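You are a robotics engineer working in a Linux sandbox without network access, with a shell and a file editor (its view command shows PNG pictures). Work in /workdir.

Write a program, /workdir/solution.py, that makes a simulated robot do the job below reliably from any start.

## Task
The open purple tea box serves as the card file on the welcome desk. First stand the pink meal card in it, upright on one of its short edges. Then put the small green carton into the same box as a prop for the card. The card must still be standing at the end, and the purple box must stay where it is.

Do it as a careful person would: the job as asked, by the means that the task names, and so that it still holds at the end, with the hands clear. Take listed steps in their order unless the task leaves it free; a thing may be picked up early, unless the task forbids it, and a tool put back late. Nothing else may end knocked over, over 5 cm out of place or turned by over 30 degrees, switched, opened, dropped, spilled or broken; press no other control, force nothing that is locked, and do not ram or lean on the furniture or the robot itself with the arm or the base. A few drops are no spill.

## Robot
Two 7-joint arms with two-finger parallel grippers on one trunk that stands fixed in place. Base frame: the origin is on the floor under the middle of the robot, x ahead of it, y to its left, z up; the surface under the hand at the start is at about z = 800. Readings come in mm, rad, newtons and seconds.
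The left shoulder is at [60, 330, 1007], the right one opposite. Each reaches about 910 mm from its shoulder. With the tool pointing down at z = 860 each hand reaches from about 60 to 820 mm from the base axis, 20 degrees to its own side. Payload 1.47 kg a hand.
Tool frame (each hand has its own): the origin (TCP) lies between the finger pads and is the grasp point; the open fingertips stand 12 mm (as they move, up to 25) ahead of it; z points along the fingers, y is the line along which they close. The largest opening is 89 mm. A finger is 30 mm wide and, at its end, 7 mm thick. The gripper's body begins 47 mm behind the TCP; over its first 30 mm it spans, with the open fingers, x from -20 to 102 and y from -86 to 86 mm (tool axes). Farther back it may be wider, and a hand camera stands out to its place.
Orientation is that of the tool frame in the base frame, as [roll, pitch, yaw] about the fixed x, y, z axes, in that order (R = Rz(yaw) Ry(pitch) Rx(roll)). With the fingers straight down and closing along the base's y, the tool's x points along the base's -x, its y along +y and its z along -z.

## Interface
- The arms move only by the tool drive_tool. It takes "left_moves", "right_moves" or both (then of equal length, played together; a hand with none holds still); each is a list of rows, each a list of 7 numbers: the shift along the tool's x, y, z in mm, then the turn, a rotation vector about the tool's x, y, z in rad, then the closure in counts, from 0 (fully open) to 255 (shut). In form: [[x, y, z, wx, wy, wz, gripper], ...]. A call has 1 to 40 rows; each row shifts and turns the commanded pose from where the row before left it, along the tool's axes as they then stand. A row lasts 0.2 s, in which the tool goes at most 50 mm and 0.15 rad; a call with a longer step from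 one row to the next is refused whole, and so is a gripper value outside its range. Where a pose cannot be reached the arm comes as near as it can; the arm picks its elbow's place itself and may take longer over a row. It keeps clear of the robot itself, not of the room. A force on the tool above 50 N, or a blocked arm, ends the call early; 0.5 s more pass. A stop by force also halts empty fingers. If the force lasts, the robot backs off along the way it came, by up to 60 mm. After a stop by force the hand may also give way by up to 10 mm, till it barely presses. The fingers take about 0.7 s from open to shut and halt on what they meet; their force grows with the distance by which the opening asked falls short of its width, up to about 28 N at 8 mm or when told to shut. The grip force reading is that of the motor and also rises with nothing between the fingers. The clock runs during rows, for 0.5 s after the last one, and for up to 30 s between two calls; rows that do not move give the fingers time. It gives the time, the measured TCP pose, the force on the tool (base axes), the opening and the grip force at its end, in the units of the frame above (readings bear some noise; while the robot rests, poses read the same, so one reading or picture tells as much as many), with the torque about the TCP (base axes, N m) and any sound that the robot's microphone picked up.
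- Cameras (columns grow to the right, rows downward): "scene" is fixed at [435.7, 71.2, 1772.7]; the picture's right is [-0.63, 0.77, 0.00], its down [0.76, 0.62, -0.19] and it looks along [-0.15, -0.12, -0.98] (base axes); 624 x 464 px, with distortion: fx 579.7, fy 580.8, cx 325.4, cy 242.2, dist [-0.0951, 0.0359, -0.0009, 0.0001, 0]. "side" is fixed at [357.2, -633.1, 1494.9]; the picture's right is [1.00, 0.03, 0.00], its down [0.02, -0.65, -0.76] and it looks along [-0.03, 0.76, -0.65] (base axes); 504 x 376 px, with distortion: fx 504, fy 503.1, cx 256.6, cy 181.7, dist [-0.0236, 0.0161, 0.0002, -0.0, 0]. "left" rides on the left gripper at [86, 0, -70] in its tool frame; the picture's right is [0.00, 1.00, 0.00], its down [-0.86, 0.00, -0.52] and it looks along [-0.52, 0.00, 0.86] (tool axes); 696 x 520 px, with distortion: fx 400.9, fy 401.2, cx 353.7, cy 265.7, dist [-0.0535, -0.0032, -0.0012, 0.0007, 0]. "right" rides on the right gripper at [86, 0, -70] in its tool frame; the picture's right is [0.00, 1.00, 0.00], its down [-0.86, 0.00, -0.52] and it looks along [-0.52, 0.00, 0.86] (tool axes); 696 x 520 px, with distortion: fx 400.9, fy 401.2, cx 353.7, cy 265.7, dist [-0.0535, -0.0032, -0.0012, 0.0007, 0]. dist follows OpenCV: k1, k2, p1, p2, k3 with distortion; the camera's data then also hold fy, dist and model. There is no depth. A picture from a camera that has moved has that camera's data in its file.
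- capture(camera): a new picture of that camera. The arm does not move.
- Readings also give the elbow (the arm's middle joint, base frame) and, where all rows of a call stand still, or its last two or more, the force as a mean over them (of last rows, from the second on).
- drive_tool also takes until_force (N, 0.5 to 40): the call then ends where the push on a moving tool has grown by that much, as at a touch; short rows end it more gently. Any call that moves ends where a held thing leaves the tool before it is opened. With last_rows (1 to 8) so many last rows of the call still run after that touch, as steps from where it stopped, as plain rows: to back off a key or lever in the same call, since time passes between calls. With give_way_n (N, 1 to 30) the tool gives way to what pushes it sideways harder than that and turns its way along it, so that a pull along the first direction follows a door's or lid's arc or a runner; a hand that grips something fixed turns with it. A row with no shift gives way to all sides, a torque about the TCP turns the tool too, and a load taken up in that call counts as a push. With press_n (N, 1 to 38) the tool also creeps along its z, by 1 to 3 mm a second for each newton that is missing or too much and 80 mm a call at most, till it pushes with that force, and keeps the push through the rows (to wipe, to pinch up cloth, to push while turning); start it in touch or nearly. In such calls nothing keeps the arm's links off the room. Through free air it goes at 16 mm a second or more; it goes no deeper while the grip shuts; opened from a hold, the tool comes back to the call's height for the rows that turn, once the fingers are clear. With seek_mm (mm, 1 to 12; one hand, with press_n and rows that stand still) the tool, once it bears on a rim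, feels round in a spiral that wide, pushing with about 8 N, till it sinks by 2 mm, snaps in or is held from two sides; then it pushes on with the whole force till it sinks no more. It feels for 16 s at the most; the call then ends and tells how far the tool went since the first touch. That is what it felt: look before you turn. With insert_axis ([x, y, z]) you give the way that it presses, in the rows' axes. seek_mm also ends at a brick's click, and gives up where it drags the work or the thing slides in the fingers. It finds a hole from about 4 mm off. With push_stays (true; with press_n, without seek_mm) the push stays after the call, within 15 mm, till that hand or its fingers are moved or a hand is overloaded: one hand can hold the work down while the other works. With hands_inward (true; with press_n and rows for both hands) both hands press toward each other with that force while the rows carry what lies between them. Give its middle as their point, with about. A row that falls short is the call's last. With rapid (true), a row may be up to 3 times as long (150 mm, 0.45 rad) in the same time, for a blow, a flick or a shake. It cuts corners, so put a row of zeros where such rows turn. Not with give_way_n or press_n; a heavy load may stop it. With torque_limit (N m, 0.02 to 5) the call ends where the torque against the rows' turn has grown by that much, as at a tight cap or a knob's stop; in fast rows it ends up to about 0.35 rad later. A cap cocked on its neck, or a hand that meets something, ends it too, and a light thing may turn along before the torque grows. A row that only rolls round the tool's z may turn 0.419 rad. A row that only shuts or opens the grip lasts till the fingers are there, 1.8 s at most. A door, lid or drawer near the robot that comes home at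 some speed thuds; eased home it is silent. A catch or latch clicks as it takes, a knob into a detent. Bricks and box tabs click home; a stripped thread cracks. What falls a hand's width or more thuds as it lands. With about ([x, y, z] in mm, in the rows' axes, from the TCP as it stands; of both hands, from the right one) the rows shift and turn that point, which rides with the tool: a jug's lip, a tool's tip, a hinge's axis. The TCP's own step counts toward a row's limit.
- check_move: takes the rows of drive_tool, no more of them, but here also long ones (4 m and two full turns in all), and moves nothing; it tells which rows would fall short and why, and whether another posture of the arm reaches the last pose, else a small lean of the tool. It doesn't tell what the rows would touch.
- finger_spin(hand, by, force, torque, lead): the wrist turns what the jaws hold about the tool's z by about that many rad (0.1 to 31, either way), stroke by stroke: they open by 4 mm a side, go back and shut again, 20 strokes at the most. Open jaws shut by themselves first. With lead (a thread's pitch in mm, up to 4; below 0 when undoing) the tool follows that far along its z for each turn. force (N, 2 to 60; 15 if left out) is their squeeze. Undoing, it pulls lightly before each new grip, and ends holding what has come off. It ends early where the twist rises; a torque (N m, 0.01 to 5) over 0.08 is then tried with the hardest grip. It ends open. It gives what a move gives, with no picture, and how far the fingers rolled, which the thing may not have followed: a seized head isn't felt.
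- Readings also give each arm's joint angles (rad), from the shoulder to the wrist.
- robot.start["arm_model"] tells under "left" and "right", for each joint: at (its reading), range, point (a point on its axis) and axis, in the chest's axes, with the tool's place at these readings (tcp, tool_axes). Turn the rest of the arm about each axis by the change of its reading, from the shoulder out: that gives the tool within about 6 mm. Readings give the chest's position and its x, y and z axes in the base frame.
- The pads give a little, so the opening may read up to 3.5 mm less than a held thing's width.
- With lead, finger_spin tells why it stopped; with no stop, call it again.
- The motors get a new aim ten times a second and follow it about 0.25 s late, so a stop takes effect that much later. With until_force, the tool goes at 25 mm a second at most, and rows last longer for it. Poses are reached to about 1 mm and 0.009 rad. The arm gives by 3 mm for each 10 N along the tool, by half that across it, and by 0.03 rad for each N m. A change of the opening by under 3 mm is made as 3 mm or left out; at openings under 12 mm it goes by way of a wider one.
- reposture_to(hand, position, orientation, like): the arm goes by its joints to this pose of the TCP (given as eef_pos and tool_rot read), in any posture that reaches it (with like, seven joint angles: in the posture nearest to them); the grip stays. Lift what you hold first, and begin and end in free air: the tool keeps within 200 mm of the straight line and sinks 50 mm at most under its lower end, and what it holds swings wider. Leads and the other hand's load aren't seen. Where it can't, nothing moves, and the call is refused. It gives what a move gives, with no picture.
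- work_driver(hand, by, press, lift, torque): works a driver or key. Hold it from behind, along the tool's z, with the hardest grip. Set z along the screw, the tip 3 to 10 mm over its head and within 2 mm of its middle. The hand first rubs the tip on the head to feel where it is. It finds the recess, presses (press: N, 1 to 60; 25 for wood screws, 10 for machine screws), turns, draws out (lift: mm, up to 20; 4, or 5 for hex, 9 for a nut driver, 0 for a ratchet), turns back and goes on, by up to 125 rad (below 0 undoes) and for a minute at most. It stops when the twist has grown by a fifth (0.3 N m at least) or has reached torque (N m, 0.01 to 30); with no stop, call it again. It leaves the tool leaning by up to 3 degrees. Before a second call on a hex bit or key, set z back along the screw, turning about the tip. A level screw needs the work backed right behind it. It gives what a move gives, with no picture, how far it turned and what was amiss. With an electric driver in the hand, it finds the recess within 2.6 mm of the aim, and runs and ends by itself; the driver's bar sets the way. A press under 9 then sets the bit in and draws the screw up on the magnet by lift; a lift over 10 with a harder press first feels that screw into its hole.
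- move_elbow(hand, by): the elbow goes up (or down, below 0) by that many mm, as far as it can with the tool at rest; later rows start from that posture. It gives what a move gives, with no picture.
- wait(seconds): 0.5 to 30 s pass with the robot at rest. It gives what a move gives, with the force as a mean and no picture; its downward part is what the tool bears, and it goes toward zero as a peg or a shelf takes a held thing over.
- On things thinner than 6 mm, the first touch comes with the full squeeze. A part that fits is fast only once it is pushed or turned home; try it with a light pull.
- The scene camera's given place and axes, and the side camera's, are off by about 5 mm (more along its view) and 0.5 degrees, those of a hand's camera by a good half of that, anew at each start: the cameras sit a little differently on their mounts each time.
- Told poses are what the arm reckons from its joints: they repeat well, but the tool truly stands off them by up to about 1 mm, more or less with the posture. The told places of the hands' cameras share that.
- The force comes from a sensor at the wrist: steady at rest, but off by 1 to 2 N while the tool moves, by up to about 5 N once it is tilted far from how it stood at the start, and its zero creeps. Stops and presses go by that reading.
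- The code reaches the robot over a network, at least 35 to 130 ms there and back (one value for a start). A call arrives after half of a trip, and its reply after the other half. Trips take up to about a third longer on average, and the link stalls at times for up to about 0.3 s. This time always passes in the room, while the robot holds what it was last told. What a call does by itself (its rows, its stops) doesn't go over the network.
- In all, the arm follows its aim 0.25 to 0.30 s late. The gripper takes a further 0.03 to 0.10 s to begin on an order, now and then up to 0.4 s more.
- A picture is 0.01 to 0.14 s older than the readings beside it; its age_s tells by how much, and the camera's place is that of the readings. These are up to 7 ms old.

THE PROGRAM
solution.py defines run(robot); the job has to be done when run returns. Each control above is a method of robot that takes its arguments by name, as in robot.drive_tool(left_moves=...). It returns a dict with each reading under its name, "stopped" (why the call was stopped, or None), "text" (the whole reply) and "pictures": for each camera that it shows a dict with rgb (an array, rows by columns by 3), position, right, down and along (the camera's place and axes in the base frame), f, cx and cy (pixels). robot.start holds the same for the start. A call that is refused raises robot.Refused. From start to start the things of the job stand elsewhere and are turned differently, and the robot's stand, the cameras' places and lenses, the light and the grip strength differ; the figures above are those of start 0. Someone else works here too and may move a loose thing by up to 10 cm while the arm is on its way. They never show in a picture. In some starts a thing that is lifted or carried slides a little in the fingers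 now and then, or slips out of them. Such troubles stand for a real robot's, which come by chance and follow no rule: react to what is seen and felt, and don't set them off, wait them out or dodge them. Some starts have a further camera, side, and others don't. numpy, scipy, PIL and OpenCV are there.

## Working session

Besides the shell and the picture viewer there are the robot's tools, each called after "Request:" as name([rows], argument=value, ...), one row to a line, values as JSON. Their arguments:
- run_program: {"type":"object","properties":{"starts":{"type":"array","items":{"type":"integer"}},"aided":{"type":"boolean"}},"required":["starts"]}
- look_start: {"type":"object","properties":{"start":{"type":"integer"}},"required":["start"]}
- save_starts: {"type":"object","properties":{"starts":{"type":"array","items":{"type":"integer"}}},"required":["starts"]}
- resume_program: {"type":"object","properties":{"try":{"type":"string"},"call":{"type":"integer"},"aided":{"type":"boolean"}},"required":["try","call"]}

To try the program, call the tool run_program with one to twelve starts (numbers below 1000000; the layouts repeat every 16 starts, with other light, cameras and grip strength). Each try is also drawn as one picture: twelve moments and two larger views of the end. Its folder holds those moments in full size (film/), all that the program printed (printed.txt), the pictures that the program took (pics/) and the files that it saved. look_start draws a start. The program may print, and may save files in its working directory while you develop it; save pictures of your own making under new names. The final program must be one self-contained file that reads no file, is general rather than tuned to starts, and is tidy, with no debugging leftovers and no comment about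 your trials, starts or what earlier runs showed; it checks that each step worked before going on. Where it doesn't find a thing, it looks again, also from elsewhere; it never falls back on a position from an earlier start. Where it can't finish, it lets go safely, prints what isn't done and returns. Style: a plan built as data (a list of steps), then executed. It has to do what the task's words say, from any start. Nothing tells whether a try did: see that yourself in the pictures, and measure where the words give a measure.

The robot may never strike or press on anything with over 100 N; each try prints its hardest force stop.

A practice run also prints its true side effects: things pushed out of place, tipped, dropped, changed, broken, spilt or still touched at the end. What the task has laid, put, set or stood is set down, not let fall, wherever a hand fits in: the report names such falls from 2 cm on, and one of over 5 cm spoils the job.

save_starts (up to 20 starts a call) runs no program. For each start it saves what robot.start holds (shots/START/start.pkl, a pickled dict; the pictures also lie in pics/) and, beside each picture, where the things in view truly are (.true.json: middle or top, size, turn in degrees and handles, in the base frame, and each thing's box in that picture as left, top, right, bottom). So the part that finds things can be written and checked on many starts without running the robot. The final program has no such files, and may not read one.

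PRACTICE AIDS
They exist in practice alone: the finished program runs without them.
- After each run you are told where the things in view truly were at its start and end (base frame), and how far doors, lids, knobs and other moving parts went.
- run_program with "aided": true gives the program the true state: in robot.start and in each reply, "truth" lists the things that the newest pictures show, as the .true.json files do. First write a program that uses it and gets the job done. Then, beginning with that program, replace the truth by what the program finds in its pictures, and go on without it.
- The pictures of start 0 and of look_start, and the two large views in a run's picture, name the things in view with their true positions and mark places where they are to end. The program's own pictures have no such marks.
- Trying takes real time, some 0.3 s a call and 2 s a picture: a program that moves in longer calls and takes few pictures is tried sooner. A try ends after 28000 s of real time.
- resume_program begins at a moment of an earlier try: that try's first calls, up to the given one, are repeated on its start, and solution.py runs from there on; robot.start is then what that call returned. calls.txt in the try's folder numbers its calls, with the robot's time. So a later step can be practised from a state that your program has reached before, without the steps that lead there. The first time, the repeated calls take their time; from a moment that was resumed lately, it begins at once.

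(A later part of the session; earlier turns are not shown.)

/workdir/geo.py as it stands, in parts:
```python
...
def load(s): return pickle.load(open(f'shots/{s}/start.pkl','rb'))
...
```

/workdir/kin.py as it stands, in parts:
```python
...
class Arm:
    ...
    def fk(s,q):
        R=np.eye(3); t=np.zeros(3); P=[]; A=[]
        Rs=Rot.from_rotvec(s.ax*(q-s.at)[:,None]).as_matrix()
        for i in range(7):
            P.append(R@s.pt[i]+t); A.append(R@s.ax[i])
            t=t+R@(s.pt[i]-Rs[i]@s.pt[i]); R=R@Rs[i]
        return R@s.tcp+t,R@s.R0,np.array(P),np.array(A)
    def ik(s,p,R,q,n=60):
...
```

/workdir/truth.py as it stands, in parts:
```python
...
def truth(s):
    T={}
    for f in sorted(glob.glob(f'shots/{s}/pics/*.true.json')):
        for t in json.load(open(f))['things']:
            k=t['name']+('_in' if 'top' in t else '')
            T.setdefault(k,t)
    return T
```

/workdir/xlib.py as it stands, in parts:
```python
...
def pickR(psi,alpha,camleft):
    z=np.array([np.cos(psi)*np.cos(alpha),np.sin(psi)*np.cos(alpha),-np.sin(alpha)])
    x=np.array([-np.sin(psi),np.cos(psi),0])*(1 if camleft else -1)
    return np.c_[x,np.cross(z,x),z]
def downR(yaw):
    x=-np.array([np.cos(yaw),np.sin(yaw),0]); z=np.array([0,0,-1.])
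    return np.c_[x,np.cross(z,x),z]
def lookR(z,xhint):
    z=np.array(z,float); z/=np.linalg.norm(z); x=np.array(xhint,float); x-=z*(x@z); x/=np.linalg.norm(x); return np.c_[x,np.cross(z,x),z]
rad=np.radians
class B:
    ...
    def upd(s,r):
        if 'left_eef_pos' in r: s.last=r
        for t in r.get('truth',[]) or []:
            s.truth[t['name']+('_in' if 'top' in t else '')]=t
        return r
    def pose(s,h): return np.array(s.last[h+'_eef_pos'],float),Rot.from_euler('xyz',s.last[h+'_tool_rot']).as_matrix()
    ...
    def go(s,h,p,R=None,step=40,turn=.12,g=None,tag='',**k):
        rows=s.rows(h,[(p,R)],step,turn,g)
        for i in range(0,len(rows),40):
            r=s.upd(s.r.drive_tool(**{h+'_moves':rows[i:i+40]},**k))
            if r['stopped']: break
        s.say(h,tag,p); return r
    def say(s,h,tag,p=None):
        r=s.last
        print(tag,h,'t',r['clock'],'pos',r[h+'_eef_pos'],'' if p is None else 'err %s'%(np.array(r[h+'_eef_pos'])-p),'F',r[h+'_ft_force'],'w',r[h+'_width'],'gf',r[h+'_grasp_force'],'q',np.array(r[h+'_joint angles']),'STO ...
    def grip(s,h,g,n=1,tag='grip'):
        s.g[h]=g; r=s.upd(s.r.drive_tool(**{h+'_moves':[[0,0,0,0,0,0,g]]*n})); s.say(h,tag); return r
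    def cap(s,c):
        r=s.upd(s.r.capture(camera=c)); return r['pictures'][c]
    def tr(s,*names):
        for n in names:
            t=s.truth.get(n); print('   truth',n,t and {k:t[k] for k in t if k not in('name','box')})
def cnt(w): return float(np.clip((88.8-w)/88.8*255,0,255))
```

Request:
resume_program(try="002_start0", call=11, aided=true)

```text
start 0: the program ran to its end; ended at 79 s after 45 calls; force stops 0; side effects: meal card is still touched; picture: runs/003_start0/film.png
truly, at the start (base frame, mm): meal card middle [316.0, 28.0, 801.0], turned -72.0 degrees; tea box top [531.0, 0.0, 803.0], turned 35.0 degrees; stock cube box middle [459.0, -173.0, 836.0], turned -44.0 degrees; tea box middle [531.0, 0.0, 839.0], turned 35.0 degrees; rubber stamp middle [492.0, 180.0, 839.0], turned -90.0 degrees; ticket tray middle [312.0, -380.0, 810.0], turned -90.0 degrees; coin middle [370.0, 350.0, 805.0], turned 90.0 degrees; guest counter count button middle [690.0, -178.0, 863.0], slid to -0.0 (shut 0.0, open 4.0); guest counter reset button middle [690.0, -136.0, 863.0], slid to -0.0 (shut 0.0, open 4.0); sanitiser pump middle [714.0, 40.0, 964.0], slid to -0.0 (shut 0.0, open 13.0); coin middle [370.0, 400.0, 805.0], turned 90.0 degrees; coin dish middle [370.0, 400.0, 804.0], turned -90.0 degrees; meal ticket printer print button middle [628.0, -405.0, 888.0], slid to -0.0 (shut 0.0, open 4.0)
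truly, at the end (base frame, mm): meal card middle [324.0, 24.0, 801.0], turned -72.0 degrees; tea box top [531.0, 0.0, 803.0], turned 35.0 degrees; stock cube box middle [459.0, -173.0, 836.0], turned -44.0 degrees; tea box middle [531.0, 0.0, 839.0], turned 35.0 degrees; ticket tray middle [312.0, -380.0, 810.0], turned -90.0 degrees; rubber stamp middle [492.0, 180.0, 839.0], turned -90.0 degrees; top welcome desk drawer middle [462.0, 200.0, 625.0], slid to 0.0 (shut 0.0, open 468.0); coin middle [370.0, 350.0, 805.0], turned 90.0 degrees; meal ticket printer print button middle [628.0, -405.0, 888.0], slid to -0.0 (shut 0.0, open 4.0); guest counter count button middle [690.0, -178.0, 863.0], slid to -0.0 (shut 0.0, open 4.0); coin middle [370.0, 400.0, 805.0], turned 90.0 degrees; coin dish middle [370.0, 400.0, 804.0], turned -90.0 degrees; guest counter reset button middle [690.0, -136.0, 863.0], slid to -0.0 (shut 0.0, open 4.0); sanitiser bottle middle [730.0, 40.0, 869.0], turned -90.0 degrees; meal ticket printer lid middle [716.0, -380.0, 892.0], turned to -0.0 degrees (shut 0.0, open 100.0); sanitiser pump middle [714.0, 40.0, 964.0], slid to -0.0 (shut 0.0, open 13.0)
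truly, parts that move: guest counter count button slides from 0 (shut) to 4 (open) mm: -0 at the start, -0 to -0 on the way, -0 at the end; guest counter reset button slides from 0 (shut) to 4 (open) mm: -0 at the start, -0 to -0 on the way, -0 at the end; sanitiser pump slides from 0 (shut) to 13 (open) mm: -0 at the start, -0 to -0 on the way, -0 at the end; meal ticket printer print button slides from 0 (shut) to 4 (open) mm: -0 at the start, -0 to -0 on the way, -0 at the end; meal ticket printer lid turns from 0 (shut) to 100 (open) degrees: -0 at the start, -0 to -0 on the way, -0 at the end; top welcome desk drawer slides from 0 (shut) to 468 (open) mm: 0 at the start, 0 to 0 on the way, 0 at the end
.2, 58.5, 826.5] err [-0.4 -0.4  0.1] F [-0.4, -0.4, 5.3] w 37.4 gf 0.2 q [ 2.34 -0.67 -1.56  2.44 -0.88  0.93 -2.99] 
R [0, 0] -40 f 6 step 5 0.05 -> [0. 1. 0.]
    left t 47.5 pos [316.6, 29.5, 826.8] err [0.4 1.  0.3] F [0.8, 0.9, 4.0] w 37.4 gf 0.2 q [ 2.44 -0.65 -1.57  2.44 -0.86  0.92 -2.9 ] 
T [-30, -30] 0 f 6 step 5 0.05 -> [-22. -26.   0.]
   press left t 49.1 pos [316.5, 29.1, 826.6]  F [-0.2, 2.9, 9.5] w 37.4 gf 1.1 q [ 2.45 -0.64 -1.57  2.44 -0.86  0.92 -2.9 ] 
    left t 51.0 pos [344.2, 27.0, 826.4] err [-2.3 -2.1 -0.2] F [-4.6, 0.7, 10.1] w 35.9 gf 2.7 q [ 2.5  -0.67 -1.64  2.36 -0.86  0.94 -2.96] 
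T [30, 0] 0 f 10 step 5 0.05 -> [23. -3. -1.]
    left t 53.0 pos [346.9, 56.0, 826.4] err [ 2.7 -1.   0. ] F [0.4, -4.1, 10.0] w 35.1 gf 1.4 q [ 2.34 -0.67 -1.57  2.43 -0.88  0.93 -3.  ] 
T [0, 30] 0 f 10 step 5 0.05 -> [ 3. 28.  0.]
    left t 56.9 pos [348.5, 57.9, 826.5] err [1.6 1.9 0.1] F [3.0, -0.1, 8.7] w 35.1 gf 1.0 q [ 2.33 -0.51 -1.58  2.46 -0.74  0.82 -2.4 ] 
R [0, 0] 40 f 10 step 5 0.05 -> [-1.  0.  1.]
    left t 60.5 pos [345.6, 56.7, 826.5] err [-2.9 -1.2  0. ] F [-1.3, -1.9, 9.3] w 35.1 gf 1.2 q [ 2.33 -0.68 -1.56  2.44 -0.89  0.93 -2.98] 
R [0, 0] -40 f 10 step 5 0.05 -> [ 0.  1. -1.]
    left t 63.1 pos [317.6, 29.5, 826.4] err [ 2.   2.8 -0.1] F [2.6, 2.6, 8.7] w 35.5 gf 1.7 q [ 2.44 -0.65 -1.56  2.44 -0.87  0.91 -2.89] 
T [-30, -30] 0 f 10 step 5 0.05 -> [-25. -26.   0.]
   press left t 64.8 pos [317.4, 29.0, 826.1]  F [0.4, 4.6, 16.0] w 35.5 gf 1.8 q [ 2.44 -0.65 -1.57  2.44 -0.87  0.91 -2.89] 
    left t 66.7 pos [342.8, 26.4, 826.1] err [-4.6 -2.6  0. ] F [-6.9, 0.1, 15.4] w 36.3 gf 3.9 q [ 2.49 -0.68 -1.64  2.37 -0.87  0.93 -2.96] 
T [30, 0] 0 f 16 step 5 0.05 -> [22. -4.  0.]
    left t 68.7 pos [346.3, 53.7, 826.1] err [ 3.5 -2.7  0. ] F [0.1, -6.7, 15.7] w 35.5 gf 2.8 q [ 2.34 -0.68 -1.57  2.44 -0.89  0.92 -2.98] 
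T [0, 30] 0 f 16 step 5 0.05 -> [ 4. 28.  0.]
    left t 72.3 pos [350.1, 57.2, 825.7] err [ 3.8  3.5 -0.4] F [4.8, -0.1, 14.8] w 35.9 gf 1.9 q [ 2.33 -0.51 -1.58  2.46 -0.76  0.81 -2.39] 
R [0, 0] 40 f 16 step 5 0.05 -> [0. 0. 1.]
    left t 75.9 pos [344.8, 55.7, 824.1] err [-5.3 -1.5 -1.6] F [-2.2, -3.3, 12.8] w 37.4 gf 2.3 q [ 2.33 -0.68 -1.56  2.45 -0.91  0.91 -2.97] 
R [0, 0] -40 f 16 step 5 0.05 -> [ 0.  0. -1.]
    left t 78.5 pos [319.8, 29.4, 823.4] err [ 5.   3.7 -0.7] F [5.2, 5.1, 16.5] w 38.9 gf 4.0 q [ 2.44 -0.65 -1.57  2.45 -0.9   0.9  -2.88] 
T [-30, -30] 0 f 16 step 5 0.05 -> [-24. -26.   1.]
```

```bash
cd /workdir; cut -c1-110 runs/003_start0/printed.txt | head -20
```

```text
   press left t 18.3 pos [316.0, 27.4, 826.7]  F [-0.4, 1.6, 2.9] w 36.6 gf 0.0 q [ 2.46 -0.63 -1.57  2.43 -0.
    left t 20.2 pos [346.7, 27.9, 826.8] err [0.7 0.5 0.1] F [-1.8, 0.9, 4.2] w 36.6 gf 0.1 q [ 2.5  -0.65 -1.
T [30, 0] 0 f 3 step 5 0.05 -> [23. -1.  0.]
    left t 22.2 pos [347.3, 58.2, 826.7] err [ 0.6  0.3 -0.1] F [0.5, -0.9, 2.5] w 36.6 gf 0.2 q [ 2.34 -0.65 
T [0, 30] 0 f 3 step 5 0.05 -> [ 0. 19.  0.]
    left t 25.9 pos [347.1, 58.1, 826.7] err [-0.2 -0.1  0. ] F [-0.4, -0.1, 3.1] w 37.4 gf 0.5 q [ 2.33 -0.49
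R [0, 0] 40 f 3 step 5 0.05 -> [-1.  1.  0.]
    left t 29.5 pos [346.9, 58.2, 826.7] err [-0.2  0.1  0. ] F [-0.4, 0.0, 2.9] w 37.4 gf 0.1 q [ 2.34 -0.66 
R [0, 0] -40 f 3 step 5 0.05 -> [0. 1. 0.]
    left t 32.1 pos [316.1, 28.3, 826.7] err [-0.8  0.1  0. ] F [0.7, 0.5, 3.0] w 36.6 gf 0.0 q [ 2.45 -0.64 -
T [-30, -30] 0 f 3 step 5 0.05 -> [-17. -22.   0.]
   press left t 33.7 pos [316.1, 28.3, 826.6]  F [0.2, 2.8, 6.5] w 37.4 gf 0.6 q [ 2.45 -0.64 -1.57  2.44 -0.8
    left t 35.6 pos [346.0, 28.0, 826.5] err [-0.1 -0.3 -0.1] F [-2.2, 0.3, 5.4] w 37.4 gf 0.9 q [ 2.49 -0.66 
T [30, 0] 0 f 6 step 5 0.05 -> [22. -2.  0.]
    left t 37.6 pos [346.5, 57.1, 826.7] err [ 0.5 -0.9  0.2] F [0.3, -1.9, 4.7] w 37.4 gf 0.2 q [ 2.34 -0.66 
T [0, 30] 0 f 6 step 5 0.05 -> [ 1. 27.  0.]
    left t 41.2 pos [346.6, 58.9, 826.4] err [ 0.1  1.8 -0.3] F [0.1, 1.2, 5.8] w 37.4 gf 0.4 q [ 2.33 -0.5  -
R [0, 0] 40 f 6 step 5 0.05 -> [0. 0. 0.]
    left t 44.9 pos [346.2, 58.5, 826.5] err [-0.4 -0.4  0.1] F [-0.4, -0.4, 5.3] w 37.4 gf 0.2 q [ 2.34 -0.67
R [0, 0] -40 f 6 step 5 0.05 -> [0. 1. 0.]
```

```bash
cd /workdir; cat > e3.py <<'E'
def run(robot):
    b=B(robot); h='left'
    def card():
        b.cap('right'); t=b.truth['meal card']; return np.array([*t['centre'][:2],t['yaw']])
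    c=card()
    def test(tag,d,turn,f,step,tn):
        nonlocal c
        p,R=b.pose(h)
        r=b.go(h,p+[*d,0],Rot.from_euler('z',rad(turn)).as_matrix()@R,step=step,turn=tn,press_n=f,tag='   ')
        n=card(); print(tag,d,turn,'f',f,'step',step,tn,'->',n-c,r['left_wrist_torque']); c=n
    test('T',[30,30],0,8,5,.05)
    p,R=b.pose(h)
    b.go(h,p+[0,0,25])
    b.go(h,[c[0],c[1],830],downR(rad(c[2]+90)),g=0)
    b.go(h,[c[0],c[1],800],step=3,until_force=3,tag='touch')
    for f in (6,12):
        b.upd(robot.drive_tool(left_moves=[[0,0,0,0,0,0,b.g[h]]]*4,press_n=f)); b.say(h,'   press')
        test('R',[0,0],40,f,5,.05)
        test('R',[0,0],-40,f,5,.1)
        test('RT',[0,40],40,f,5,.05)
        test('RT',[0,-40],-40,f,5,.05)
E
cat xlib.py e3.py > solution.py
```

```text
(no output)
```

Request:
resume_program(try="002_start0", call=11, aided=true)

```text
start 0: the program ran to its end; ended at 56 s after 24 calls; force stops 0; side effects: meal card is still touched; picture: runs/004_start0/film.png
truly, at the start (base frame, mm): meal card middle [316.0, 28.0, 801.0], turned -72.0 degrees; tea box top [531.0, 0.0, 803.0], turned 35.0 degrees; stock cube box middle [459.0, -173.0, 836.0], turned -44.0 degrees; tea box middle [531.0, 0.0, 839.0], turned 35.0 degrees; rubber stamp middle [492.0, 180.0, 839.0], turned -90.0 degrees; ticket tray middle [312.0, -380.0, 810.0], turned -90.0 degrees; coin middle [370.0, 350.0, 805.0], turned 90.0 degrees; guest counter count button middle [690.0, -178.0, 863.0], slid to -0.0 (shut 0.0, open 4.0); guest counter reset button middle [690.0, -136.0, 863.0], slid to -0.0 (shut 0.0, open 4.0); sanitiser pump middle [714.0, 40.0, 964.0], slid to -0.0 (shut 0.0, open 13.0); coin middle [370.0, 400.0, 805.0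], turned 90.0 degrees; coin dish middle [370.0, 400.0, 804.0], turned -90.0 degrees; meal ticket printer print button middle [628.0, -405.0, 888.0], slid to -0.0 (shut 0.0, open 4.0)
truly, at the end (base frame, mm): meal card middle [341.0, 51.0, 801.0], turned -55.0 degrees; tea box top [531.0, 0.0, 803.0], turned 35.0 degrees; stock cube box middle [459.0, -173.0, 836.0], turned -44.0 degrees; tea box middle [531.0, 0.0, 839.0], turned 35.0 degrees; ticket tray middle [312.0, -380.0, 810.0], turned -90.0 degrees; rubber stamp middle [492.0, 180.0, 839.0], turned -90.0 degrees; top welcome desk drawer middle [462.0, 200.0, 625.0], slid to 0.0 (shut 0.0, open 468.0); coin middle [370.0, 350.0, 805.0], turned 90.0 degrees; meal ticket printer print button middle [628.0, -405.0, 888.0], slid to -0.0 (shut 0.0, open 4.0); coin middle [370.0, 400.0, 805.0], turned 90.0 degrees; coin dish middle [370.0, 400.0, 804.0], turned -90.0 degrees; guest counter count button middle [690.0, -178.0, 863.0], slid to -0.0 (shut 0.0, open 4.0); guest counter reset button middle [690.0, -136.0, 863.0], slid to -0.0 (shut 0.0, open 4.0); sanitiser bottle middle [730.0, 40.0, 869.0], turned -90.0 degrees; coin middle [370.0, 450.0, 805.0], turned 90.0 degrees; sanitiser pump middle [714.0, 40.0, 964.0], slid to -0.0 (shut 0.0, open 13.0)
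truly, parts that move: guest counter count button slides from 0 (shut) to 4 (open) mm: -0 at the start, -0 to -0 on the way, -0 at the end; guest counter reset button slides from 0 (shut) to 4 (open) mm: -0 at the start, -0 to -0 on the way, -0 at the end; sanitiser pump slides from 0 (shut) to 13 (open) mm: -0 at the start, -0 to -0 on the way, -0 at the end; meal ticket printer print button slides from 0 (shut) to 4 (open) mm: -0 at the start, -0 to -0 on the way, -0 at the end; top welcome desk drawer slides from 0 (shut) to 468 (open) mm: 0 at the start, 0 to 0 on the way, 0 at the end; meal ticket printer lid turns from 0 (shut) to 100 (open) degrees: -0 at the start, -0 to -0 on the way, -0 at the end
848.2] err [ 0.8  2.5 -3.4] F [-0.1, 0.0, -0.6] w 37.4 gf 0.1 q [ 2.29 -0.72 -1.47  2.42 -0.88  1.02 -2.99] 
 left t 24.4 pos [341.9, 54.1, 830.0] err [-0.1  1.1  0. ] F [-0.2, 0.1, -0.3] w 88.8 gf 0.0 q [ 2.31 -0.32 -1.55  2.48 -0.49  0.73 -1.68] 
touch left t 26.7 pos [342.6, 52.2, 814.7] err [ 0.6 -0.8 14.7] F [-0.5, -0.2, 0.7] w 88.8 gf 0.4 q [ 2.44 -0.32 -1.69  2.48 -0.51  0.69 -1.67] STOP stopped in row 8 (left hand): the force on the tool changed by as much as was asked; the commanded pose now lies on the row's line, as far along as the tool got
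   press left t 28.2 pos [342.6, 52.2, 814.5]  F [-0.9, 0.6, 6.1] w 89.2 gf 0.1 q [ 2.44 -0.32 -1.69  2.48 -0.51  0.68 -1.67] 
    left t 31.7 pos [342.7, 51.9, 814.2] err [ 0.1 -0.3 -0.3] F [-0.2, 0.2, 6.3] w 89.2 gf 1.0 q [ 2.53 -0.19 -1.77  2.49 -0.32  0.64 -1.12] 
R [0, 0] 40 f 6 step 5 0.05 -> [ 0.  1. 22.] [-0.03, 0.01, -0.13]
    left t 33.9 pos [342.5, 52.7, 814.3] err [-0.2  0.8  0.1] F [0.0, 1.0, 8.1] w 89.2 gf 0.9 q [ 2.44 -0.35 -1.69  2.48 -0.56  0.71 -1.63] 
R [0, 0] -40 f 6 step 5 0.1 -> [  0.   0. -21.] [-0.02, 0.02, 0.12]
    left t 37.8 pos [342.8, 92.2, 814.5] err [ 0.3 -0.5  0.2] F [-0.1, -0.4, 4.1] w 89.2 gf 0.5 q [ 2.07 -0.23 -1.41  2.58 -0.39  0.64 -1.13] 
RT [0, 40] 40 f 6 step 5 0.05 -> [ 4. 36. 33.] [-0.06, -0.16, 0.01]
    left t 41.5 pos [341.8, 53.6, 814.1] err [-1.   1.4 -0.4] F [-0.9, 1.0, 5.6] w 89.5 gf 1.2 q [ 2.44 -0.34 -1.69  2.48 -0.54  0.7  -1.64] 
RT [0, -40] -40 f 6 step 5 0.05 -> [ -3. -35. -36.] [0.11, 0.06, 0.08]
   press left t 43.1 pos [342.1, 53.1, 813.8]  F [-1.8, 3.3, 12.0] w 89.5 gf 1.6 q [ 2.45 -0.34 -1.7   2.48 -0.54  0.7  -1.64] 
    left t 46.6 pos [343.4, 51.0, 812.1] err [ 1.3 -2.1 -1.7] F [0.2, -0.3, 9.4] w 91.0 gf 4.7 q [ 2.54 -0.21 -1.78  2.49 -0.36  0.64 -1.09] 
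R [0, 0] 40 f 12 step 5 0.05 -> [ 1. -3. 32.] [0.01, 0.01, -0.17]
    left t 48.9 pos [343.0, 52.4, 809.5] err [-0.4  1.4 -2.6] F [1.4, 1.4, 8.1] w 91.8 gf 2.9 q [ 2.46 -0.38 -1.72  2.48 -0.6   0.7  -1.59] 
R [0, 0] -40 f 12 step 5 0.1 -> [ -1.  -1. -11.] [-0.03, -0.04, 0.13]
    left t 52.6 pos [344.3, 89.8, 807.2] err [ 1.3 -2.6 -2.3] F [-0.3, -1.1, 12.9] w 91.8 gf 1.0 q [ 2.17 -0.24 -1.52  2.58 -0.41  0.61 -1.13] 
RT [0, 40] 40 f 12 step 5 0.05 -> [ 2. 32. 28.] [0.03, 0.0, -0.08]
    left t 56.2 pos [343.3, 53.0, 805.3] err [-1.   3.2 -1.9] F [-1.1, 3.2, 10.2] w 91.0 gf 0.1 q [ 2.5  -0.4  -1.76  2.46 -0.62  0.72 -1.58] 
RT [0, -40] -40 f 12 step 5 0.05 -> [ -4. -32. -30.] [0.0, -0.07, 0.13]
```

```bash
cd /workdir; cut -c1-120 runs/004_start0/printed.txt | grep -v "^    left"
```

```text
T [30, 30] 0 f 8 step 5 0.05 -> [26. 25.  0.] [0.01, 0.04, 0.02]
 left t 20.9 pos [346.2, 57.7, 848.2] err [ 0.8  2.5 -3.4] F [-0.1, 0.0, -0.6] w 37.4 gf 0.1 q [ 2.29 -0.72 -1.47  2.42 
 left t 24.4 pos [341.9, 54.1, 830.0] err [-0.1  1.1  0. ] F [-0.2, 0.1, -0.3] w 88.8 gf 0.0 q [ 2.31 -0.32 -1.55  2.48 
touch left t 26.7 pos [342.6, 52.2, 814.7] err [ 0.6 -0.8 14.7] F [-0.5, -0.2, 0.7] w 88.8 gf 0.4 q [ 2.44 -0.32 -1.69  
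   press left t 28.2 pos [342.6, 52.2, 814.5]  F [-0.9, 0.6, 6.1] w 89.2 gf 0.1 q [ 2.44 -0.32 -1.69  2.48 -0.51  0.68 -
R [0, 0] 40 f 6 step 5 0.05 -> [ 0.  1. 22.] [-0.03, 0.01, -0.13]
R [0, 0] -40 f 6 step 5 0.1 -> [  0.   0. -21.] [-0.02, 0.02, 0.12]
RT [0, 40] 40 f 6 step 5 0.05 -> [ 4. 36. 33.] [-0.06, -0.16, 0.01]
RT [0, -40] -40 f 6 step 5 0.05 -> [ -3. -35. -36.] [0.11, 0.06, 0.08]
   press left t 43.1 pos [342.1, 53.1, 813.8]  F [-1.8, 3.3, 12.0] w 89.5 gf 1.6 q [ 2.45 -0.34 -1.7   2.48 -0.54  0.7  
R [0, 0] 40 f 12 step 5 0.05 -> [ 1. -3. 32.] [0.01, 0.01, -0.17]
R [0, 0] -40 f 12 step 5 0.1 -> [ -1.  -1. -11.] [-0.03, -0.04, 0.13]
RT [0, 40] 40 f 12 step 5 0.05 -> [ 2. 32. 28.] [0.03, 0.0, -0.08]
RT [0, -40] -40 f 12 step 5 0.05 -> [ -4. -32. -30.] [0.0, -0.07, 0.13]
```

```bash
cd /workdir; cat > e4.py <<'E'
def run(robot):
    b=B(robot); h='left'
    def card():
        b.cap('scene'); t=b.truth['meal card']; b.tr('meal card'); return np.array(t['centre'][:2]),rad(t['yaw'])
    wrap=lambda a:(a+np.pi/2)%np.pi-np.pi/2
    edge=250; psi=rad(10)
    b.go('right',[330,-230,1000],lookR([0,.6,-.8],[-1,0,0]),tag='watch')
    C,yaw=card(); d=wrap(psi-yaw)
    y0=wrap(yaw+np.pi/2)
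    b.go(h,[*C,850],downR(y0-np.pi if y0>0 else y0),tag='above')
    b.go(h,[*C,800],step=4,until_force=3,tag='touch')
    b.upd(robot.drive_tool(left_moves=[[0,0,0,0,0,0,0]]*3,press_n=6))
    p,R=b.pose(h)
    b.go(h,[edge+80,120,p[2]],Rot.from_euler('z',d*1.12).as_matrix()@R,step=5,turn=.05,press_n=6,tag='turn')
    p,R=b.pose(h); b.go(h,p+[0,0,60]); b.cap('right')
    C,yaw=card(); psi=wrap(yaw); u=np.array([np.cos(psi),np.sin(psi)])
    b.go(h,[*(C+u*15),850],downR(psi),g=cnt(25),tag='above')
    b.go(h,[*(C+u*15),810],step=4,until_force=3,tag='touch')
    b.upd(robot.drive_tool(left_moves=[[0,0,0,0,0,0,b.g[h]]]*3,press_n=8))
    p,R=b.pose(h); goal=np.array([edge+(63.5-42)*u[0],100])
    b.go(h,[*(p[:2]+(goal-C)*1.05),p[2]],step=5,press_n=8,tag='slide')
    p,R=b.pose(h); b.go(h,p+[0,0,60]); b.cap('right')
    C,yaw=card(); psi=wrap(yaw); u=np.array([np.cos(psi),np.sin(psi),0])
    al=rad(12); R=pickR(psi,al,True); z=R[:,2]
    far=np.array([*C,801])+u*63.5
    final=far-z*(127-28+25)
    low=final-[0,0,17]
    b.go(h,low-u*45+[0,0,90],R,g=cnt(36),tag='pre')
    b.go(h,low-u*45,tag='pre2'); b.cap('right'); b.cap('left')
    b.go(h,low,step=6,until_force=4,tag='in'); b.cap('right'); b.cap('left'); card()
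    b.go(h,final-[0,0,2],step=4,g=cnt(16),tag='raise'); b.cap('right'); card()
    b.grip(h,255,2); b.cap('right'); card()
    b.go(h,final+[0,0,100],step=20,tag='lift'); card()
    b.go(h,[330,100,1060],downR(psi-np.pi/2),tag='down'); b.cap('right'); card()
    t=b.truth['tea box']; by=wrap(rad(t['yaw'])); Bc=np.array(t['centre'][:2])
    b.go(h,[*Bc,1040],downR(by),tag='over'); b.cap('right'); b.cap('left'); card()
    r=b.go(h,[*Bc,915],step=4,until_force=2,tag='floor'); b.cap('right'); b.cap('left'); card(); b.tr('tea box')
E
cat xlib.py e4.py > solution.py
```

```text
(no output)
```

Request:
run_program(starts=[0], aided=true)

```text
start 0: the program ran to its end; ended at 49 s after 44 calls; force stops 0; side effects: none; picture: runs/005_start0/film.png
truly, at the start (base frame, mm): meal card middle [316.0, 28.0, 801.0], turned -72.0 degrees; tea box top [531.0, 0.0, 803.0], turned 35.0 degrees; stock cube box middle [459.0, -173.0, 836.0], turned -44.0 degrees; tea box middle [531.0, 0.0, 839.0], turned 35.0 degrees; rubber stamp middle [492.0, 180.0, 839.0], turned -90.0 degrees; ticket tray middle [312.0, -380.0, 810.0], turned -90.0 degrees; coin middle [370.0, 350.0, 805.0], turned 90.0 degrees; guest counter count button middle [690.0, -178.0, 863.0], slid to -0.0 (shut 0.0, open 4.0); guest counter reset button middle [690.0, -136.0, 863.0], slid to -0.0 (shut 0.0, open 4.0); sanitiser pump middle [714.0, 40.0, 964.0], slid to -0.0 (shut 0.0, open 13.0); coin middle [370.0, 400.0, 805.0], turned 90.0 degrees; coin dish middle [370.0, 400.0, 804.0], turned -90.0 degrees; meal ticket printer print button middle [628.0, -405.0, 888.0], slid to -0.0 (shut 0.0, open 4.0)
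truly, at the end (base frame, mm): meal card middle [258.0, 104.0, 801.0], turned -72.0 degrees; tea box top [531.0, 0.0, 803.0], turned 35.0 degrees; stock cube box middle [459.0, -173.0, 836.0], turned -44.0 degrees; tea box middle [531.0, 0.0, 839.0], turned 35.0 degrees; sanitiser pump middle [714.0, 40.0, 964.0], slid to -0.0 (shut 0.0, open 13.0); rubber stamp middle [492.0, 180.0, 839.0], turned -90.0 degrees; sanitiser bottle middle [730.0, 40.0, 869.0], turned -90.0 degrees; guest counter reset button middle [690.0, -136.0, 863.0], slid to -0.0 (shut 0.0, open 4.0); guest counter count button middle [690.0, -178.0, 863.0], slid to -0.0 (shut 0.0, open 4.0); ticket tray middle [312.0, -380.0, 810.0], turned -90.0 degrees; top welcome desk drawer middle [462.0, 200.0, 625.0], slid to 0.0 (shut 0.0, open 468.0); meal ticket printer print button middle [628.0, -405.0, 888.0], slid to -0.0 (shut 0.0, open 4.0); ticket roll middle [710.0, 340.0, 829.0], turned 90.0 degrees; meal ticket printer lid middle [716.0, -380.0, 892.0], turned to -0.0 degrees (shut 0.0, open 100.0); coin middle [370.0, 383.0, 805.0], turned 92.0 degrees
truly, parts that move: guest counter count button slides from 0 (shut) to 4 (open) mm: -0 at the start, -0 to -0 on the way, -0 at the end; guest counter reset button slides from 0 (shut) to 4 (open) mm: -0 at the start, -0 to -0 on the way, -0 at the end; sanitiser pump slides from 0 (shut) to 13 (open) mm: -0 at the start, -0 to -0 on the way, -0 at the end; meal ticket printer print button slides from 0 (shut) to 4 (open) mm: -0 at the start, -0 to -0 on the way, -0 at the end; meal ticket printer lid turns from 0 (shut) to 100 (open) degrees: -0 at the start, -0 to -0 on the way, -0 at the end; top welcome desk drawer slides from 0 (shut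) to 468 (open) mm: 0 at the start, 0 to 0 on the way, 0 at the end
8 -1.56  1.85 -3.06] STOP stopped in row 2 (left hand): the arm was blocked (forearm on something outside); the commanded pose is now the measured one
in left t 29.6 pos [252.4, 131.3, 885.9] err [ 12.26 -27.66  76.12] F [-0.1, -0.2, -0.1] w 35.9 gf 0.0 q [ 1.98 -1.99 -1.07  3.09 -1.58  1.86 -3.06] STOP stopped in row 3 (left hand): the arm was blocked (forearm on something outside); the commanded pose is now the measured one
   truth meal card {'centre': [258.0, 104.0, 801.0], 'size': [127.0, 76.0, 2.0], 'yaw': -72.0, 'tilt': 0, 'foot_top_z': [800.0, 802.0]}
raise left t 31.9 pos [255.6, 134.5, 884.7] err [ 15.46 -24.46  59.92] F [0.1, 0.0, 0.1] w 15.9 gf 0.1 q [ 1.96 -1.95 -1.06  3.09 -1.57  1.84 -3.06] STOP stopped in row 2 (left hand): the arm was blocked (forearm on something outside); the commanded pose is now the measured one
   truth meal card {'centre': [258.0, 104.0, 801.0], 'size': [127.0, 76.0, 2.0], 'yaw': -72.0, 'tilt': 0, 'foot_top_z': [800.0, 802.0]}
grip left t 33.5 pos [255.5, 134.4, 884.7]  F [0.2, -0.1, 0.1] w 0.0 gf 22.3 q [ 1.96 -1.95 -1.06  3.09 -1.57  1.84 -3.06] 
   truth meal card {'centre': [258.0, 104.0, 801.0], 'size': [127.0, 76.0, 2.0], 'yaw': -72.0, 'tilt': 0, 'foot_top_z': [800.0, 802.0]}
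lift left t 35.0 pos [239.5, 159.2, 927.1] err [-0.64  0.24  0.32] F [0.2, 0.0, -0.1] w 0.0 gf 22.6 q [ 2.02 -1.97 -0.72  3.06 -1.26  1.91 -3.05] 
   truth meal card {'centre': [258.0, 104.0, 801.0], 'size': [127.0, 76.0, 2.0], 'yaw': -72.0, 'tilt': 0, 'foot_top_z': [800.0, 802.0]}
down left t 36.0 pos [243.6, 155.0, 934.0] err [ -86.4   55.  -126. ] F [0.2, 0.6, -0.1] w 0.0 gf 23.2 q [ 2.18 -2.02 -0.71  3.   -1.28  2.04 -3.06] 
   truth meal card {'centre': [258.0, 104.0, 801.0], 'size': [127.0, 76.0, 2.0], 'yaw': -72.0, 'tilt': 0, 'foot_top_z': [800.0, 802.0]}
over left t 41.0 pos [531.4, -0.3, 1039.3] err [ 0.4 -0.3 -0.7] F [-0.4, 0.3, 0.1] w 0.0 gf 22.2 q [ 2.92 -1.1  -1.35  1.29 -1.15  1.89 -1.34] 
   truth meal card {'centre': [258.0, 104.0, 801.0], 'size': [127.0, 76.0, 2.0], 'yaw': -72.0, 'tilt': 0, 'foot_top_z': [800.0, 802.0]}
floor left t 48.5 pos [531.6, 0.1, 913.8] err [ 0.6  0.1 -1.2] F [0.0, 0.0, 0.1] w 0.0 gf 22.3 q [ 2.8  -1.26 -1.46  1.58 -1.26  1.68 -1.26] 
   truth meal card {'centre': [258.0, 104.0, 801.0], 'size': [127.0, 76.0, 2.0], 'yaw': -72.0, 'tilt': 0, 'foot_top_z': [800.0, 802.0]}
   truth tea box {'centre': [531.0, 0.0, 839.0], 'size': [140.0, 66.0, 78.0], 'yaw': 35.0, 'tilt': 0, 'foot_top_z': [800.0, 878.0]}
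```

```bash
cd /workdir; cut -c1-210 runs/005_start0/printed.txt | head -16
```

```text
watch right t 1.9 pos [330.1, -230.0, 999.5] err [ 0.1  0.  -0.5] F [0.0, -0.4, 0.1] w 88.8 gf 0.0 q [ 0.91 -1.1  -0.83  2.69 -0.13  1.11 -2.76] 
   truth meal card {'centre': [316.0, 28.0, 801.0], 'size': [127.0, 76.0, 2.0], 'yaw': -72.0, 'tilt': 0, 'foot_top_z': [800.0, 802.0]}
above left t 5.9 pos [328.7, 73.3, 958.3] err [ 12.7  45.3 108.3] F [0.3, 0.2, 0.4] w 88.8 gf 0.0 q [ 2.98 -2.02 -0.67  2.22 -1.42  2.54 -3.06] 
touch left t 8.6 pos [324.7, 68.7, 941.9] err [  8.7  40.7 141.9] F [0.2, 0.2, -0.2] w 88.8 gf 0.0 q [ 2.92 -2.02 -0.75  2.26 -1.44  2.48 -3.06] 
turn left t 12.9 pos [327.5, 87.0, 918.4] err [ -2.5 -33.  -21.5] F [-0.2, 0.0, -0.4] w 88.8 gf 0.1 q [ 2.75 -2.02 -0.86  2.35 -1.44  2.39 -2.58] STOP stopped in row 13 (left hand): the arm was blocked (forearm
 left t 14.0 pos [327.9, 87.5, 978.7] err [0.4 0.5 0.3] F [-0.1, -0.3, -0.5] w 88.8 gf 0.0 q [ 2.69 -1.74 -0.84  2.23 -1.23  2.25 -2.58] 
   truth meal card {'centre': [316.0, 28.0, 801.0], 'size': [127.0, 76.0, 2.0], 'yaw': -72.0, 'tilt': 0, 'foot_top_z': [800.0, 802.0]}
above left t 15.7 pos [321.6, 13.0, 849.8] err [ 0.96 -0.73 -0.2 ] F [0.1, 0.0, -0.1] w 24.8 gf 0.0 q [ 2.65 -1.64 -1.29  2.29 -1.44  1.82 -2.58] 
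touch left t 17.9 pos [320.1, 12.7, 827.7] err [-0.54 -1.03 17.7 ] F [-0.6, 0.1, 0.6] w 24.8 gf 0.1 q [ 2.63 -1.65 -1.35  2.32 -1.48  1.78 -2.59] STOP stopped in row 8 (left hand): the force on the tool changed
slide left t 23.9 pos [259.3, 88.7, 827.3] err [ 1.02  0.2  -0.2 ] F [1.3, -3.1, 8.3] w 24.8 gf 0.1 q [ 2.35 -1.67 -1.32  2.65 -1.4   1.77 -2.53] 
 left t 24.9 pos [257.5, 89.6, 884.7] err [-1.8  0.9 -2.6] F [0.0, -0.3, 0.2] w 24.8 gf 0.2 q [ 2.4  -1.62 -1.13  2.58 -1.22  1.84 -2.52] 
   truth meal card {'centre': [258.0, 104.0, 801.0], 'size': [127.0, 76.0, 2.0], 'yaw': -72.0, 'tilt': 0, 'foot_top_z': [800.0, 802.0]}
pre left t 27.3 pos [247.3, 125.2, 888.8] err [ 21.06 -76.56 -10.98] F [-0.4, 0.3, -0.3] w 35.9 gf 0.1 q [ 1.98 -1.99 -1.06  3.08 -1.55  1.82 -3.06] STOP stopped in row 7 (left hand): the arm was blocked (forea
pre2 left t 28.2 pos [250.3, 128.8, 888.2] err [ 24.06 -72.96  78.42] F [-0.4, 0.2, 0.4] w 35.9 gf 0.1 q [ 1.98 -1.99 -1.06  3.08 -1.56  1.85 -3.06] STOP stopped in row 2 (left hand): the arm was blocked (forea
in left t 29.6 pos [252.4, 131.3, 885.9] err [ 12.26 -27.66  76.12] F [-0.1, -0.2, -0.1] w 35.9 gf 0.0 q [ 1.98 -1.99 -1.07  3.09 -1.58  1.86 -3.06] STOP stopped in row 3 (left hand): the arm was blocked (forea
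   truth meal card {'centre': [258.0, 104.0, 801.0], 'size': [127.0, 76.0, 2.0], 'yaw': -72.0, 'tilt': 0, 'foot_top_z': [800.0, 802.0]}
```

```bash
cd /workdir; cat > t2.py <<'E'
from kin import *; from geo import load
from xlib import lookR,rad
np.set_printoptions(precision=2,suppress=True,linewidth=200)
d=load(0)
def path(a,q,p1,R1):
    p0,R0,_,_=a.fk(q); p1=np.array(p1,float); rv=Rot.from_matrix(R1@R0.T).as_rotvec(); ok=True; m=9
    for t in np.linspace(0,1,40):
        q,o=a.ik(p0+(p1-p0)*t,Rot.from_rotvec(rv*t).as_matrix()@R0,q); ok&=o
        m=min(m,np.minimum(q-a.rng[:,0],a.rng[:,1]-q).min())
    return q,ok,round(m,2),a.fk(q)[2][3].round()
a=Arm(d,'right')
print(path(a,a.at,[330,-230,900],lookR([0,.8,-.6],[-1,0,0])),'[ 0.96 -1.26 -1.42  2.85 -0.4   0.89 -2.94]')
print(path(a,a.at,[330,-230,1000],lookR([0,.6,-.8],[-1,0,0])),'[ 0.91 -1.1  -0.83  2.69 -0.13  1.11 -2.76]')
a=Arm(d,'left')
print(path(a,a.at,[316,28,860],downR(rad(-72))),'[ 2.31 -0.48 -1.41  2.43 -0.62  0.9  -3.06]')
print(path(a,np.array([ 2.29,-0.72,-1.47,2.42,-0.88,1.02,-2.99]),[342,53,830],downR(rad(18))),'[ 2.31 -0.32 -1.55  2.48 -0.49  0.73 -1.68]')
print(path(a,np.array([ 2.46,-0.63,-1.57,2.44,-0.84,0.91,-2.91]),[276,60,827],downR(rad(10))),'[ 2.04 -0.39 -1.19  2.65 -0.56  0.72 -1.65]')
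print()
for y in (0,100,200):
  for psi in (-10,10,30):
    q=path(a,a.at,[280,y,950],downR(rad(psi+90)))
    q2=path(a,q[0],[200,y,900],pickR(rad(psi),rad(12),False))
    q3=path(a,q2[0],[225,y,810],pickR(rad(psi),rad(12),False))
    print(y,psi,'camright',q2[1:3],q3)
    q=path(a,a.at,[280,y,950],downR(0))
    q2=path(a,q[0],[200,y,900],pickR(rad(psi),rad(12),True))
    q3=path(a,q2[0],[225,y,810],pickR(rad(psi),rad(12),True))
    print(y,psi,'camleft ',q2[1:3],q3)
E
python3 t2.py
```

```text
(array([ 0.95, -1.17, -1.38,  2.86, -0.28,  0.86, -3.02]), True, np.float64(0.03), array([ -54., -576., 1130.])) [ 0.96 -1.26 -1.42  2.85 -0.4   0.89 -2.94]
(array([ 0.91, -1.1 , -0.83,  2.69, -0.13,  1.12, -2.75]), True, np.float64(0.3), array([ -60., -547., 1172.])) [ 0.91 -1.1  -0.83  2.69 -0.13  1.11 -2.76]
(array([ 2.32, -0.53, -1.42,  2.43, -0.67,  0.92, -3.02]), False, np.float64(0.03), array([ 193.,  397., 1265.])) [ 2.31 -0.48 -1.41  2.43 -0.62  0.9  -3.06]
(array([ 2.32, -0.33, -1.55,  2.47, -0.5 ,  0.74, -1.68]), True, np.float64(0.06), array([ 162.,  363., 1285.])) [ 2.31 -0.32 -1.55  2.48 -0.49  0.73 -1.68]
(array([ 2.05, -0.4 , -1.2 ,  2.64, -0.57,  0.73, -1.65]), True, np.float64(0.14), array([ 148.,  392., 1285.])) [ 2.04 -0.39 -1.19  2.65 -0.56  0.72 -1.65]

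0 -10 camright (True, np.float64(0.35)) (array([-0.05, -1.06,  1.96,  2.69, -0.83,  0.49,  1.06]), True, np.float64(0.39), array([-202.,  267., 1134.]))
0 -10 camleft  (True, np.float64(0.47)) (array([ 1.36,  0.4 ,  0.4 ,  2.62, -1.58,  1.51, -1.73]), True, np.float64(0.47), array([  74.,  170., 1258.]))
0 10 camright (True, np.float64(0.61)) (array([ 0.97,  0.69,  0.79,  2.34, -1.41,  1.87,  1.4 ]), True, np.float64(0.76), array([ 150.,  132., 1210.]))
0 10 camleft  (True, np.float64(0.75)) (array([ 1.43,  0.52,  0.31,  2.36, -1.26,  1.6 , -1.8 ]), True, np.float64(0.75), array([  70.,  141., 1237.]))
0 30 camright (True, np.float64(0.78)) (array([ 1.13,  0.74,  0.59,  2.07, -1.13,  1.9 ,  1.38]), True, np.float64(1.05), array([ 132.,  109., 1193.]))
0 30 camleft  (True, np.float64(0.83)) (array([ 1.45,  0.65,  0.24,  2.09, -1.  ,  1.71, -1.85]), True, np.float64(1.03), array([  73.,  113., 1210.]))
100 -10 camright (False, np.float64(0.03)) (array([ 0.24, -0.97,  1.98,  2.99, -0.74,  0.5 ,  1.14]), True, np.float64(0.08), array([-198.,  345., 1155.]))
100 -10 camleft  (True, np.float64(0.14)) (array([ 1.09,  0.34,  0.72,  2.89, -1.54,  1.58, -1.55]), True, np.float64(0.14), array([  91.,  195., 1271.]))
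100 10 camright (True, np.float64(0.24)) (array([ 0.09, -1.07,  2.03,  2.78, -0.2 ,  0.73,  0.73]), True, np.float64(0.33), array([-211.,  307., 1128.]))
100 10 camleft  (True, np.float64(0.42)) (array([ 1.23,  0.4 ,  0.54,  2.66, -1.24,  1.59, -1.63]), True, np.float64(0.42), array([  87.,  173., 1259.]))
100 30 camright (True, np.float64(0.45)) (array([-0.31, -0.9 ,  2.11,  2.52, -0.3 ,  1.07,  0.84]), True, np.float64(0.6), array([-161.,  213., 1168.]))
100 30 camleft  (True, np.float64(0.59)) (array([ 1.27,  0.49,  0.4 ,  2.43, -1.  ,  1.65, -1.68]), True, np.float64(0.67), array([  94.,  151., 1242.]))
200 -10 camright (False, np.float64(0.03)) (array([ 2.91,  0.24, -0.72,  3.13, -1.16,  1.13,  1.69]), False, np.float64(0.03), array([ -38.,  271., 1282.]))
200 -10 camleft  (False, np.float64(0.03)) (array([ 2.91,  0.24, -0.72,  3.13, -1.16,  1.13, -1.45]), False, np.float64(0.03), array([ -38.,  271., 1282.]))
200 10 camright (False, np.float64(0.03)) (array([ 1.21, -1.78,  2.51,  2.94,  1.17,  1.51, -0.06]), True, np.float64(0.12), array([-68., 578., 904.]))
200 10 camleft  (True, np.float64(0.09)) (array([ 1.01,  0.35,  0.79,  2.93, -1.2 ,  1.57, -1.44]), True, np.float64(0.09), array([  99.,  196., 1270.]))
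200 30 camright (True, np.float64(0.14)) (array([ 0.11, -1.05,  2.08,  2.84,  0.12,  0.96,  0.64]), True, np.float64(0.27), array([-210.,  313., 1130.]))
200 30 camleft  (True, np.float64(0.3)) (array([ 1.08,  0.37,  0.58,  2.74, -1.  ,  1.58, -1.53]), True, np.float64(0.33), array([ 104.,  186., 1264.]))
```

```bash
cd /workdir; sed -i 's/downR(y0-np.pi if y0>0 else y0)/downR(psi+np.pi\/2-d)/; s/downR(psi-np.pi\/2),tag=.down./downR(0),tag="down"/' e4.py; cat xlib.py e4.py > solution.py
```

```text
(no output)
```

Request:
run_program(starts=[0], aided=true)

```text
start 0: the program ran to its end; ended at 59 s after 43 calls; force stops 0; side effects: meal card was dropped, not set down; picture: runs/006_start0/film.png
truly, at the start (base frame, mm): meal card middle [316.0, 28.0, 801.0], turned -72.0 degrees; tea box top [531.0, 0.0, 803.0], turned 35.0 degrees; stock cube box middle [459.0, -173.0, 836.0], turned -44.0 degrees; tea box middle [531.0, 0.0, 839.0], turned 35.0 degrees; rubber stamp middle [492.0, 180.0, 839.0], turned -90.0 degrees; ticket tray middle [312.0, -380.0, 810.0], turned -90.0 degrees; coin middle [370.0, 350.0, 805.0], turned 90.0 degrees; guest counter count button middle [690.0, -178.0, 863.0], slid to -0.0 (shut 0.0, open 4.0); guest counter reset button middle [690.0, -136.0, 863.0], slid to -0.0 (shut 0.0, open 4.0); sanitiser pump middle [714.0, 40.0, 964.0], slid to -0.0 (shut 0.0, open 13.0); coin middle [370.0, 400.0, 805.0], turned 90.0 degrees; coin dish middle [370.0, 400.0, 804.0], turned -90.0 degrees; meal ticket printer print button middle [628.0, -405.0, 888.0], slid to -0.0 (shut 0.0, open 4.0)
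truly, at the end (base frame, mm): meal card middle [45.0, 193.0, 47.0], turned 150.0 degrees; tea box top [531.0, 0.0, 803.0], turned 35.0 degrees; stock cube box middle [459.0, -173.0, 836.0], turned -44.0 degrees; tea box middle [531.0, 0.0, 839.0], turned 35.0 degrees; sanitiser pump middle [714.0, 40.0, 964.0], slid to -0.0 (shut 0.0, open 13.0); rubber stamp middle [492.0, 180.0, 839.0], turned -90.0 degrees; sanitiser bottle middle [730.0, 40.0, 869.0], turned -90.0 degrees; guest counter reset button middle [690.0, -136.0, 863.0], slid to -0.0 (shut 0.0, open 4.0); guest counter count button middle [690.0, -178.0, 863.0], slid to -0.0 (shut 0.0, open 4.0); ticket tray middle [312.0, -380.0, 810.0], turned -90.0 degrees; top welcome desk drawer middle [462.0, 200.0, 625.0], slid to 0.0 (shut 0.0, open 468.0); meal ticket printer print button middle [628.0, -405.0, 888.0], slid to -0.0 (shut 0.0, open 4.0); ticket roll middle [710.0, 340.0, 829.0], turned 90.0 degrees; coin middle [370.0, 350.0, 805.0], turned 90.0 degrees; meal ticket printer lid middle [716.0, -380.0, 892.0], turned to -0.0 degrees (shut 0.0, open 100.0); coin middle [370.0, 400.0, 805.0], turned 90.0 degrees
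truly, parts that move: guest counter count button slides from 0 (shut) to 4 (open) mm: -0 at the start, -0 to -0 on the way, -0 at the end; guest counter reset button slides from 0 (shut) to 4 (open) mm: -0 at the start, -0 to -0 on the way, -0 at the end; sanitiser pump slides from 0 (shut) to 13 (open) mm: -0 at the start, -0 to -0 on the way, -0 at the end; meal ticket printer print button slides from 0 (shut) to 4 (open) mm: -0 at the start, -0 to -0 on the way, -0 at the end; meal ticket printer lid turns from 0 (shut) to 100 (open) degrees: -0 at the start, -0 to -0 on the way, -0 at the end; top welcome desk drawer slides from 0 (shut) to 468 (open) mm: 0 at the start, 0 to 0 on the way, 0 at the end
9  0.86 -2.1 ] 
   truth meal card {'centre': [271.0, 98.0, 801.0], 'size': [127.0, 76.0, 2.0], 'yaw': 10.0, 'tilt': 0, 'foot_top_z': [800.0, 802.0]}
pre left t 33.2 pos [185.3, 83.5, 896.7] err [15.53  3.35 -3.08] F [0.4, 0.3, -0.2] w 35.9 gf 0.0 q [ 1.28 -0.03  0.57  2.62 -0.88  1.53 -1.89] 
pre2 left t 34.1 pos [184.5, 83.2, 893.8] err [14.73  3.05 84.02] F [-0.1, 0.4, -0.2] w 35.9 gf 0.2 q [ 1.28 -0.02  0.57  2.62 -0.88  1.53 -1.88] 
in left t 38.7 pos [215.0, 88.2, 808.9] err [ 0.91  0.24 -0.88] F [-0.2, 0.0, 0.3] w 35.9 gf 0.0 q [ 1.23  0.3   0.48  2.6  -1.1   1.45 -1.63] 
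   truth meal card {'centre': [45.0, 193.0, 47.0], 'size': [127.0, 76.0, 2.0], 'yaw': 150.0, 'tilt': 180, 'foot_top_z': [46.0, 48.0]}
raise left t 40.5 pos [214.7, 88.3, 824.8] err [0.61 0.34 0.02] F [-0.3, 0.4, -0.2] w 15.9 gf 0.0 q [ 1.23  0.23  0.5   2.62 -1.07  1.45 -1.68] 
   truth meal card {'centre': [45.0, 193.0, 47.0], 'size': [127.0, 76.0, 2.0], 'yaw': 150.0, 'tilt': 180, 'foot_top_z': [46.0, 48.0]}
grip left t 42.1 pos [214.6, 88.1, 824.7]  F [-0.2, 0.3, 0.0] w 0.0 gf 22.4 q [ 1.23  0.23  0.5   2.62 -1.07  1.45 -1.68] 
   truth meal card {'centre': [45.0, 193.0, 47.0], 'size': [127.0, 76.0, 2.0], 'yaw': 150.0, 'tilt': 180, 'foot_top_z': [46.0, 48.0]}
lift left t 44.3 pos [213.8, 88.4, 928.2] err [-0.29  0.44  1.42] F [0.0, 0.3, 0.0] w 0.0 gf 22.5 q [ 1.23 -0.19  0.54  2.66 -0.9   1.49 -2.03] 
   truth meal card {'centre': [45.0, 193.0, 47.0], 'size': [127.0, 76.0, 2.0], 'yaw': 150.0, 'tilt': 180, 'foot_top_z': [46.0, 48.0]}
down left t 47.9 pos [329.9, 100.0, 1059.7] err [-0.1  0.  -0.3] F [0.1, 0.3, -0.1] w 0.0 gf 22.6 q [ 0.99 -0.43 -0.23  2.18 -0.1   1.38 -2.34] 
   truth meal card {'centre': [45.0, 193.0, 47.0], 'size': [127.0, 76.0, 2.0], 'yaw': 150.0, 'tilt': 180, 'foot_top_z': [46.0, 48.0]}
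over left t 50.9 pos [530.5, 0.8, 1040.5] err [-0.5  0.8  0.5] F [-0.1, 0.3, -0.2] w 0.0 gf 23.0 q [ 0.85  0.35 -0.3   1.4   0.1   1.41 -1.98] 
   truth meal card {'centre': [45.0, 193.0, 47.0], 'size': [127.0, 76.0, 2.0], 'yaw': 150.0, 'tilt': 180, 'foot_top_z': [46.0, 48.0]}
floor left t 58.4 pos [530.4, 0.8, 915.9] err [-0.6  0.8  0.9] F [0.1, 0.1, 0.1] w 0.0 gf 22.0 q [ 0.88  0.41 -0.31  1.68  0.13  1.07 -2.  ] 
   truth meal card {'centre': [45.0, 193.0, 47.0], 'size': [127.0, 76.0, 2.0], 'yaw': 150.0, 'tilt': 180, 'foot_top_z': [46.0, 48.0]}
   truth tea box {'centre': [531.0, 0.0, 839.0], 'size': [140.0, 66.0, 78.0], 'yaw': 35.0, 'tilt': 0, 'foot_top_z': [800.0, 878.0]}
```

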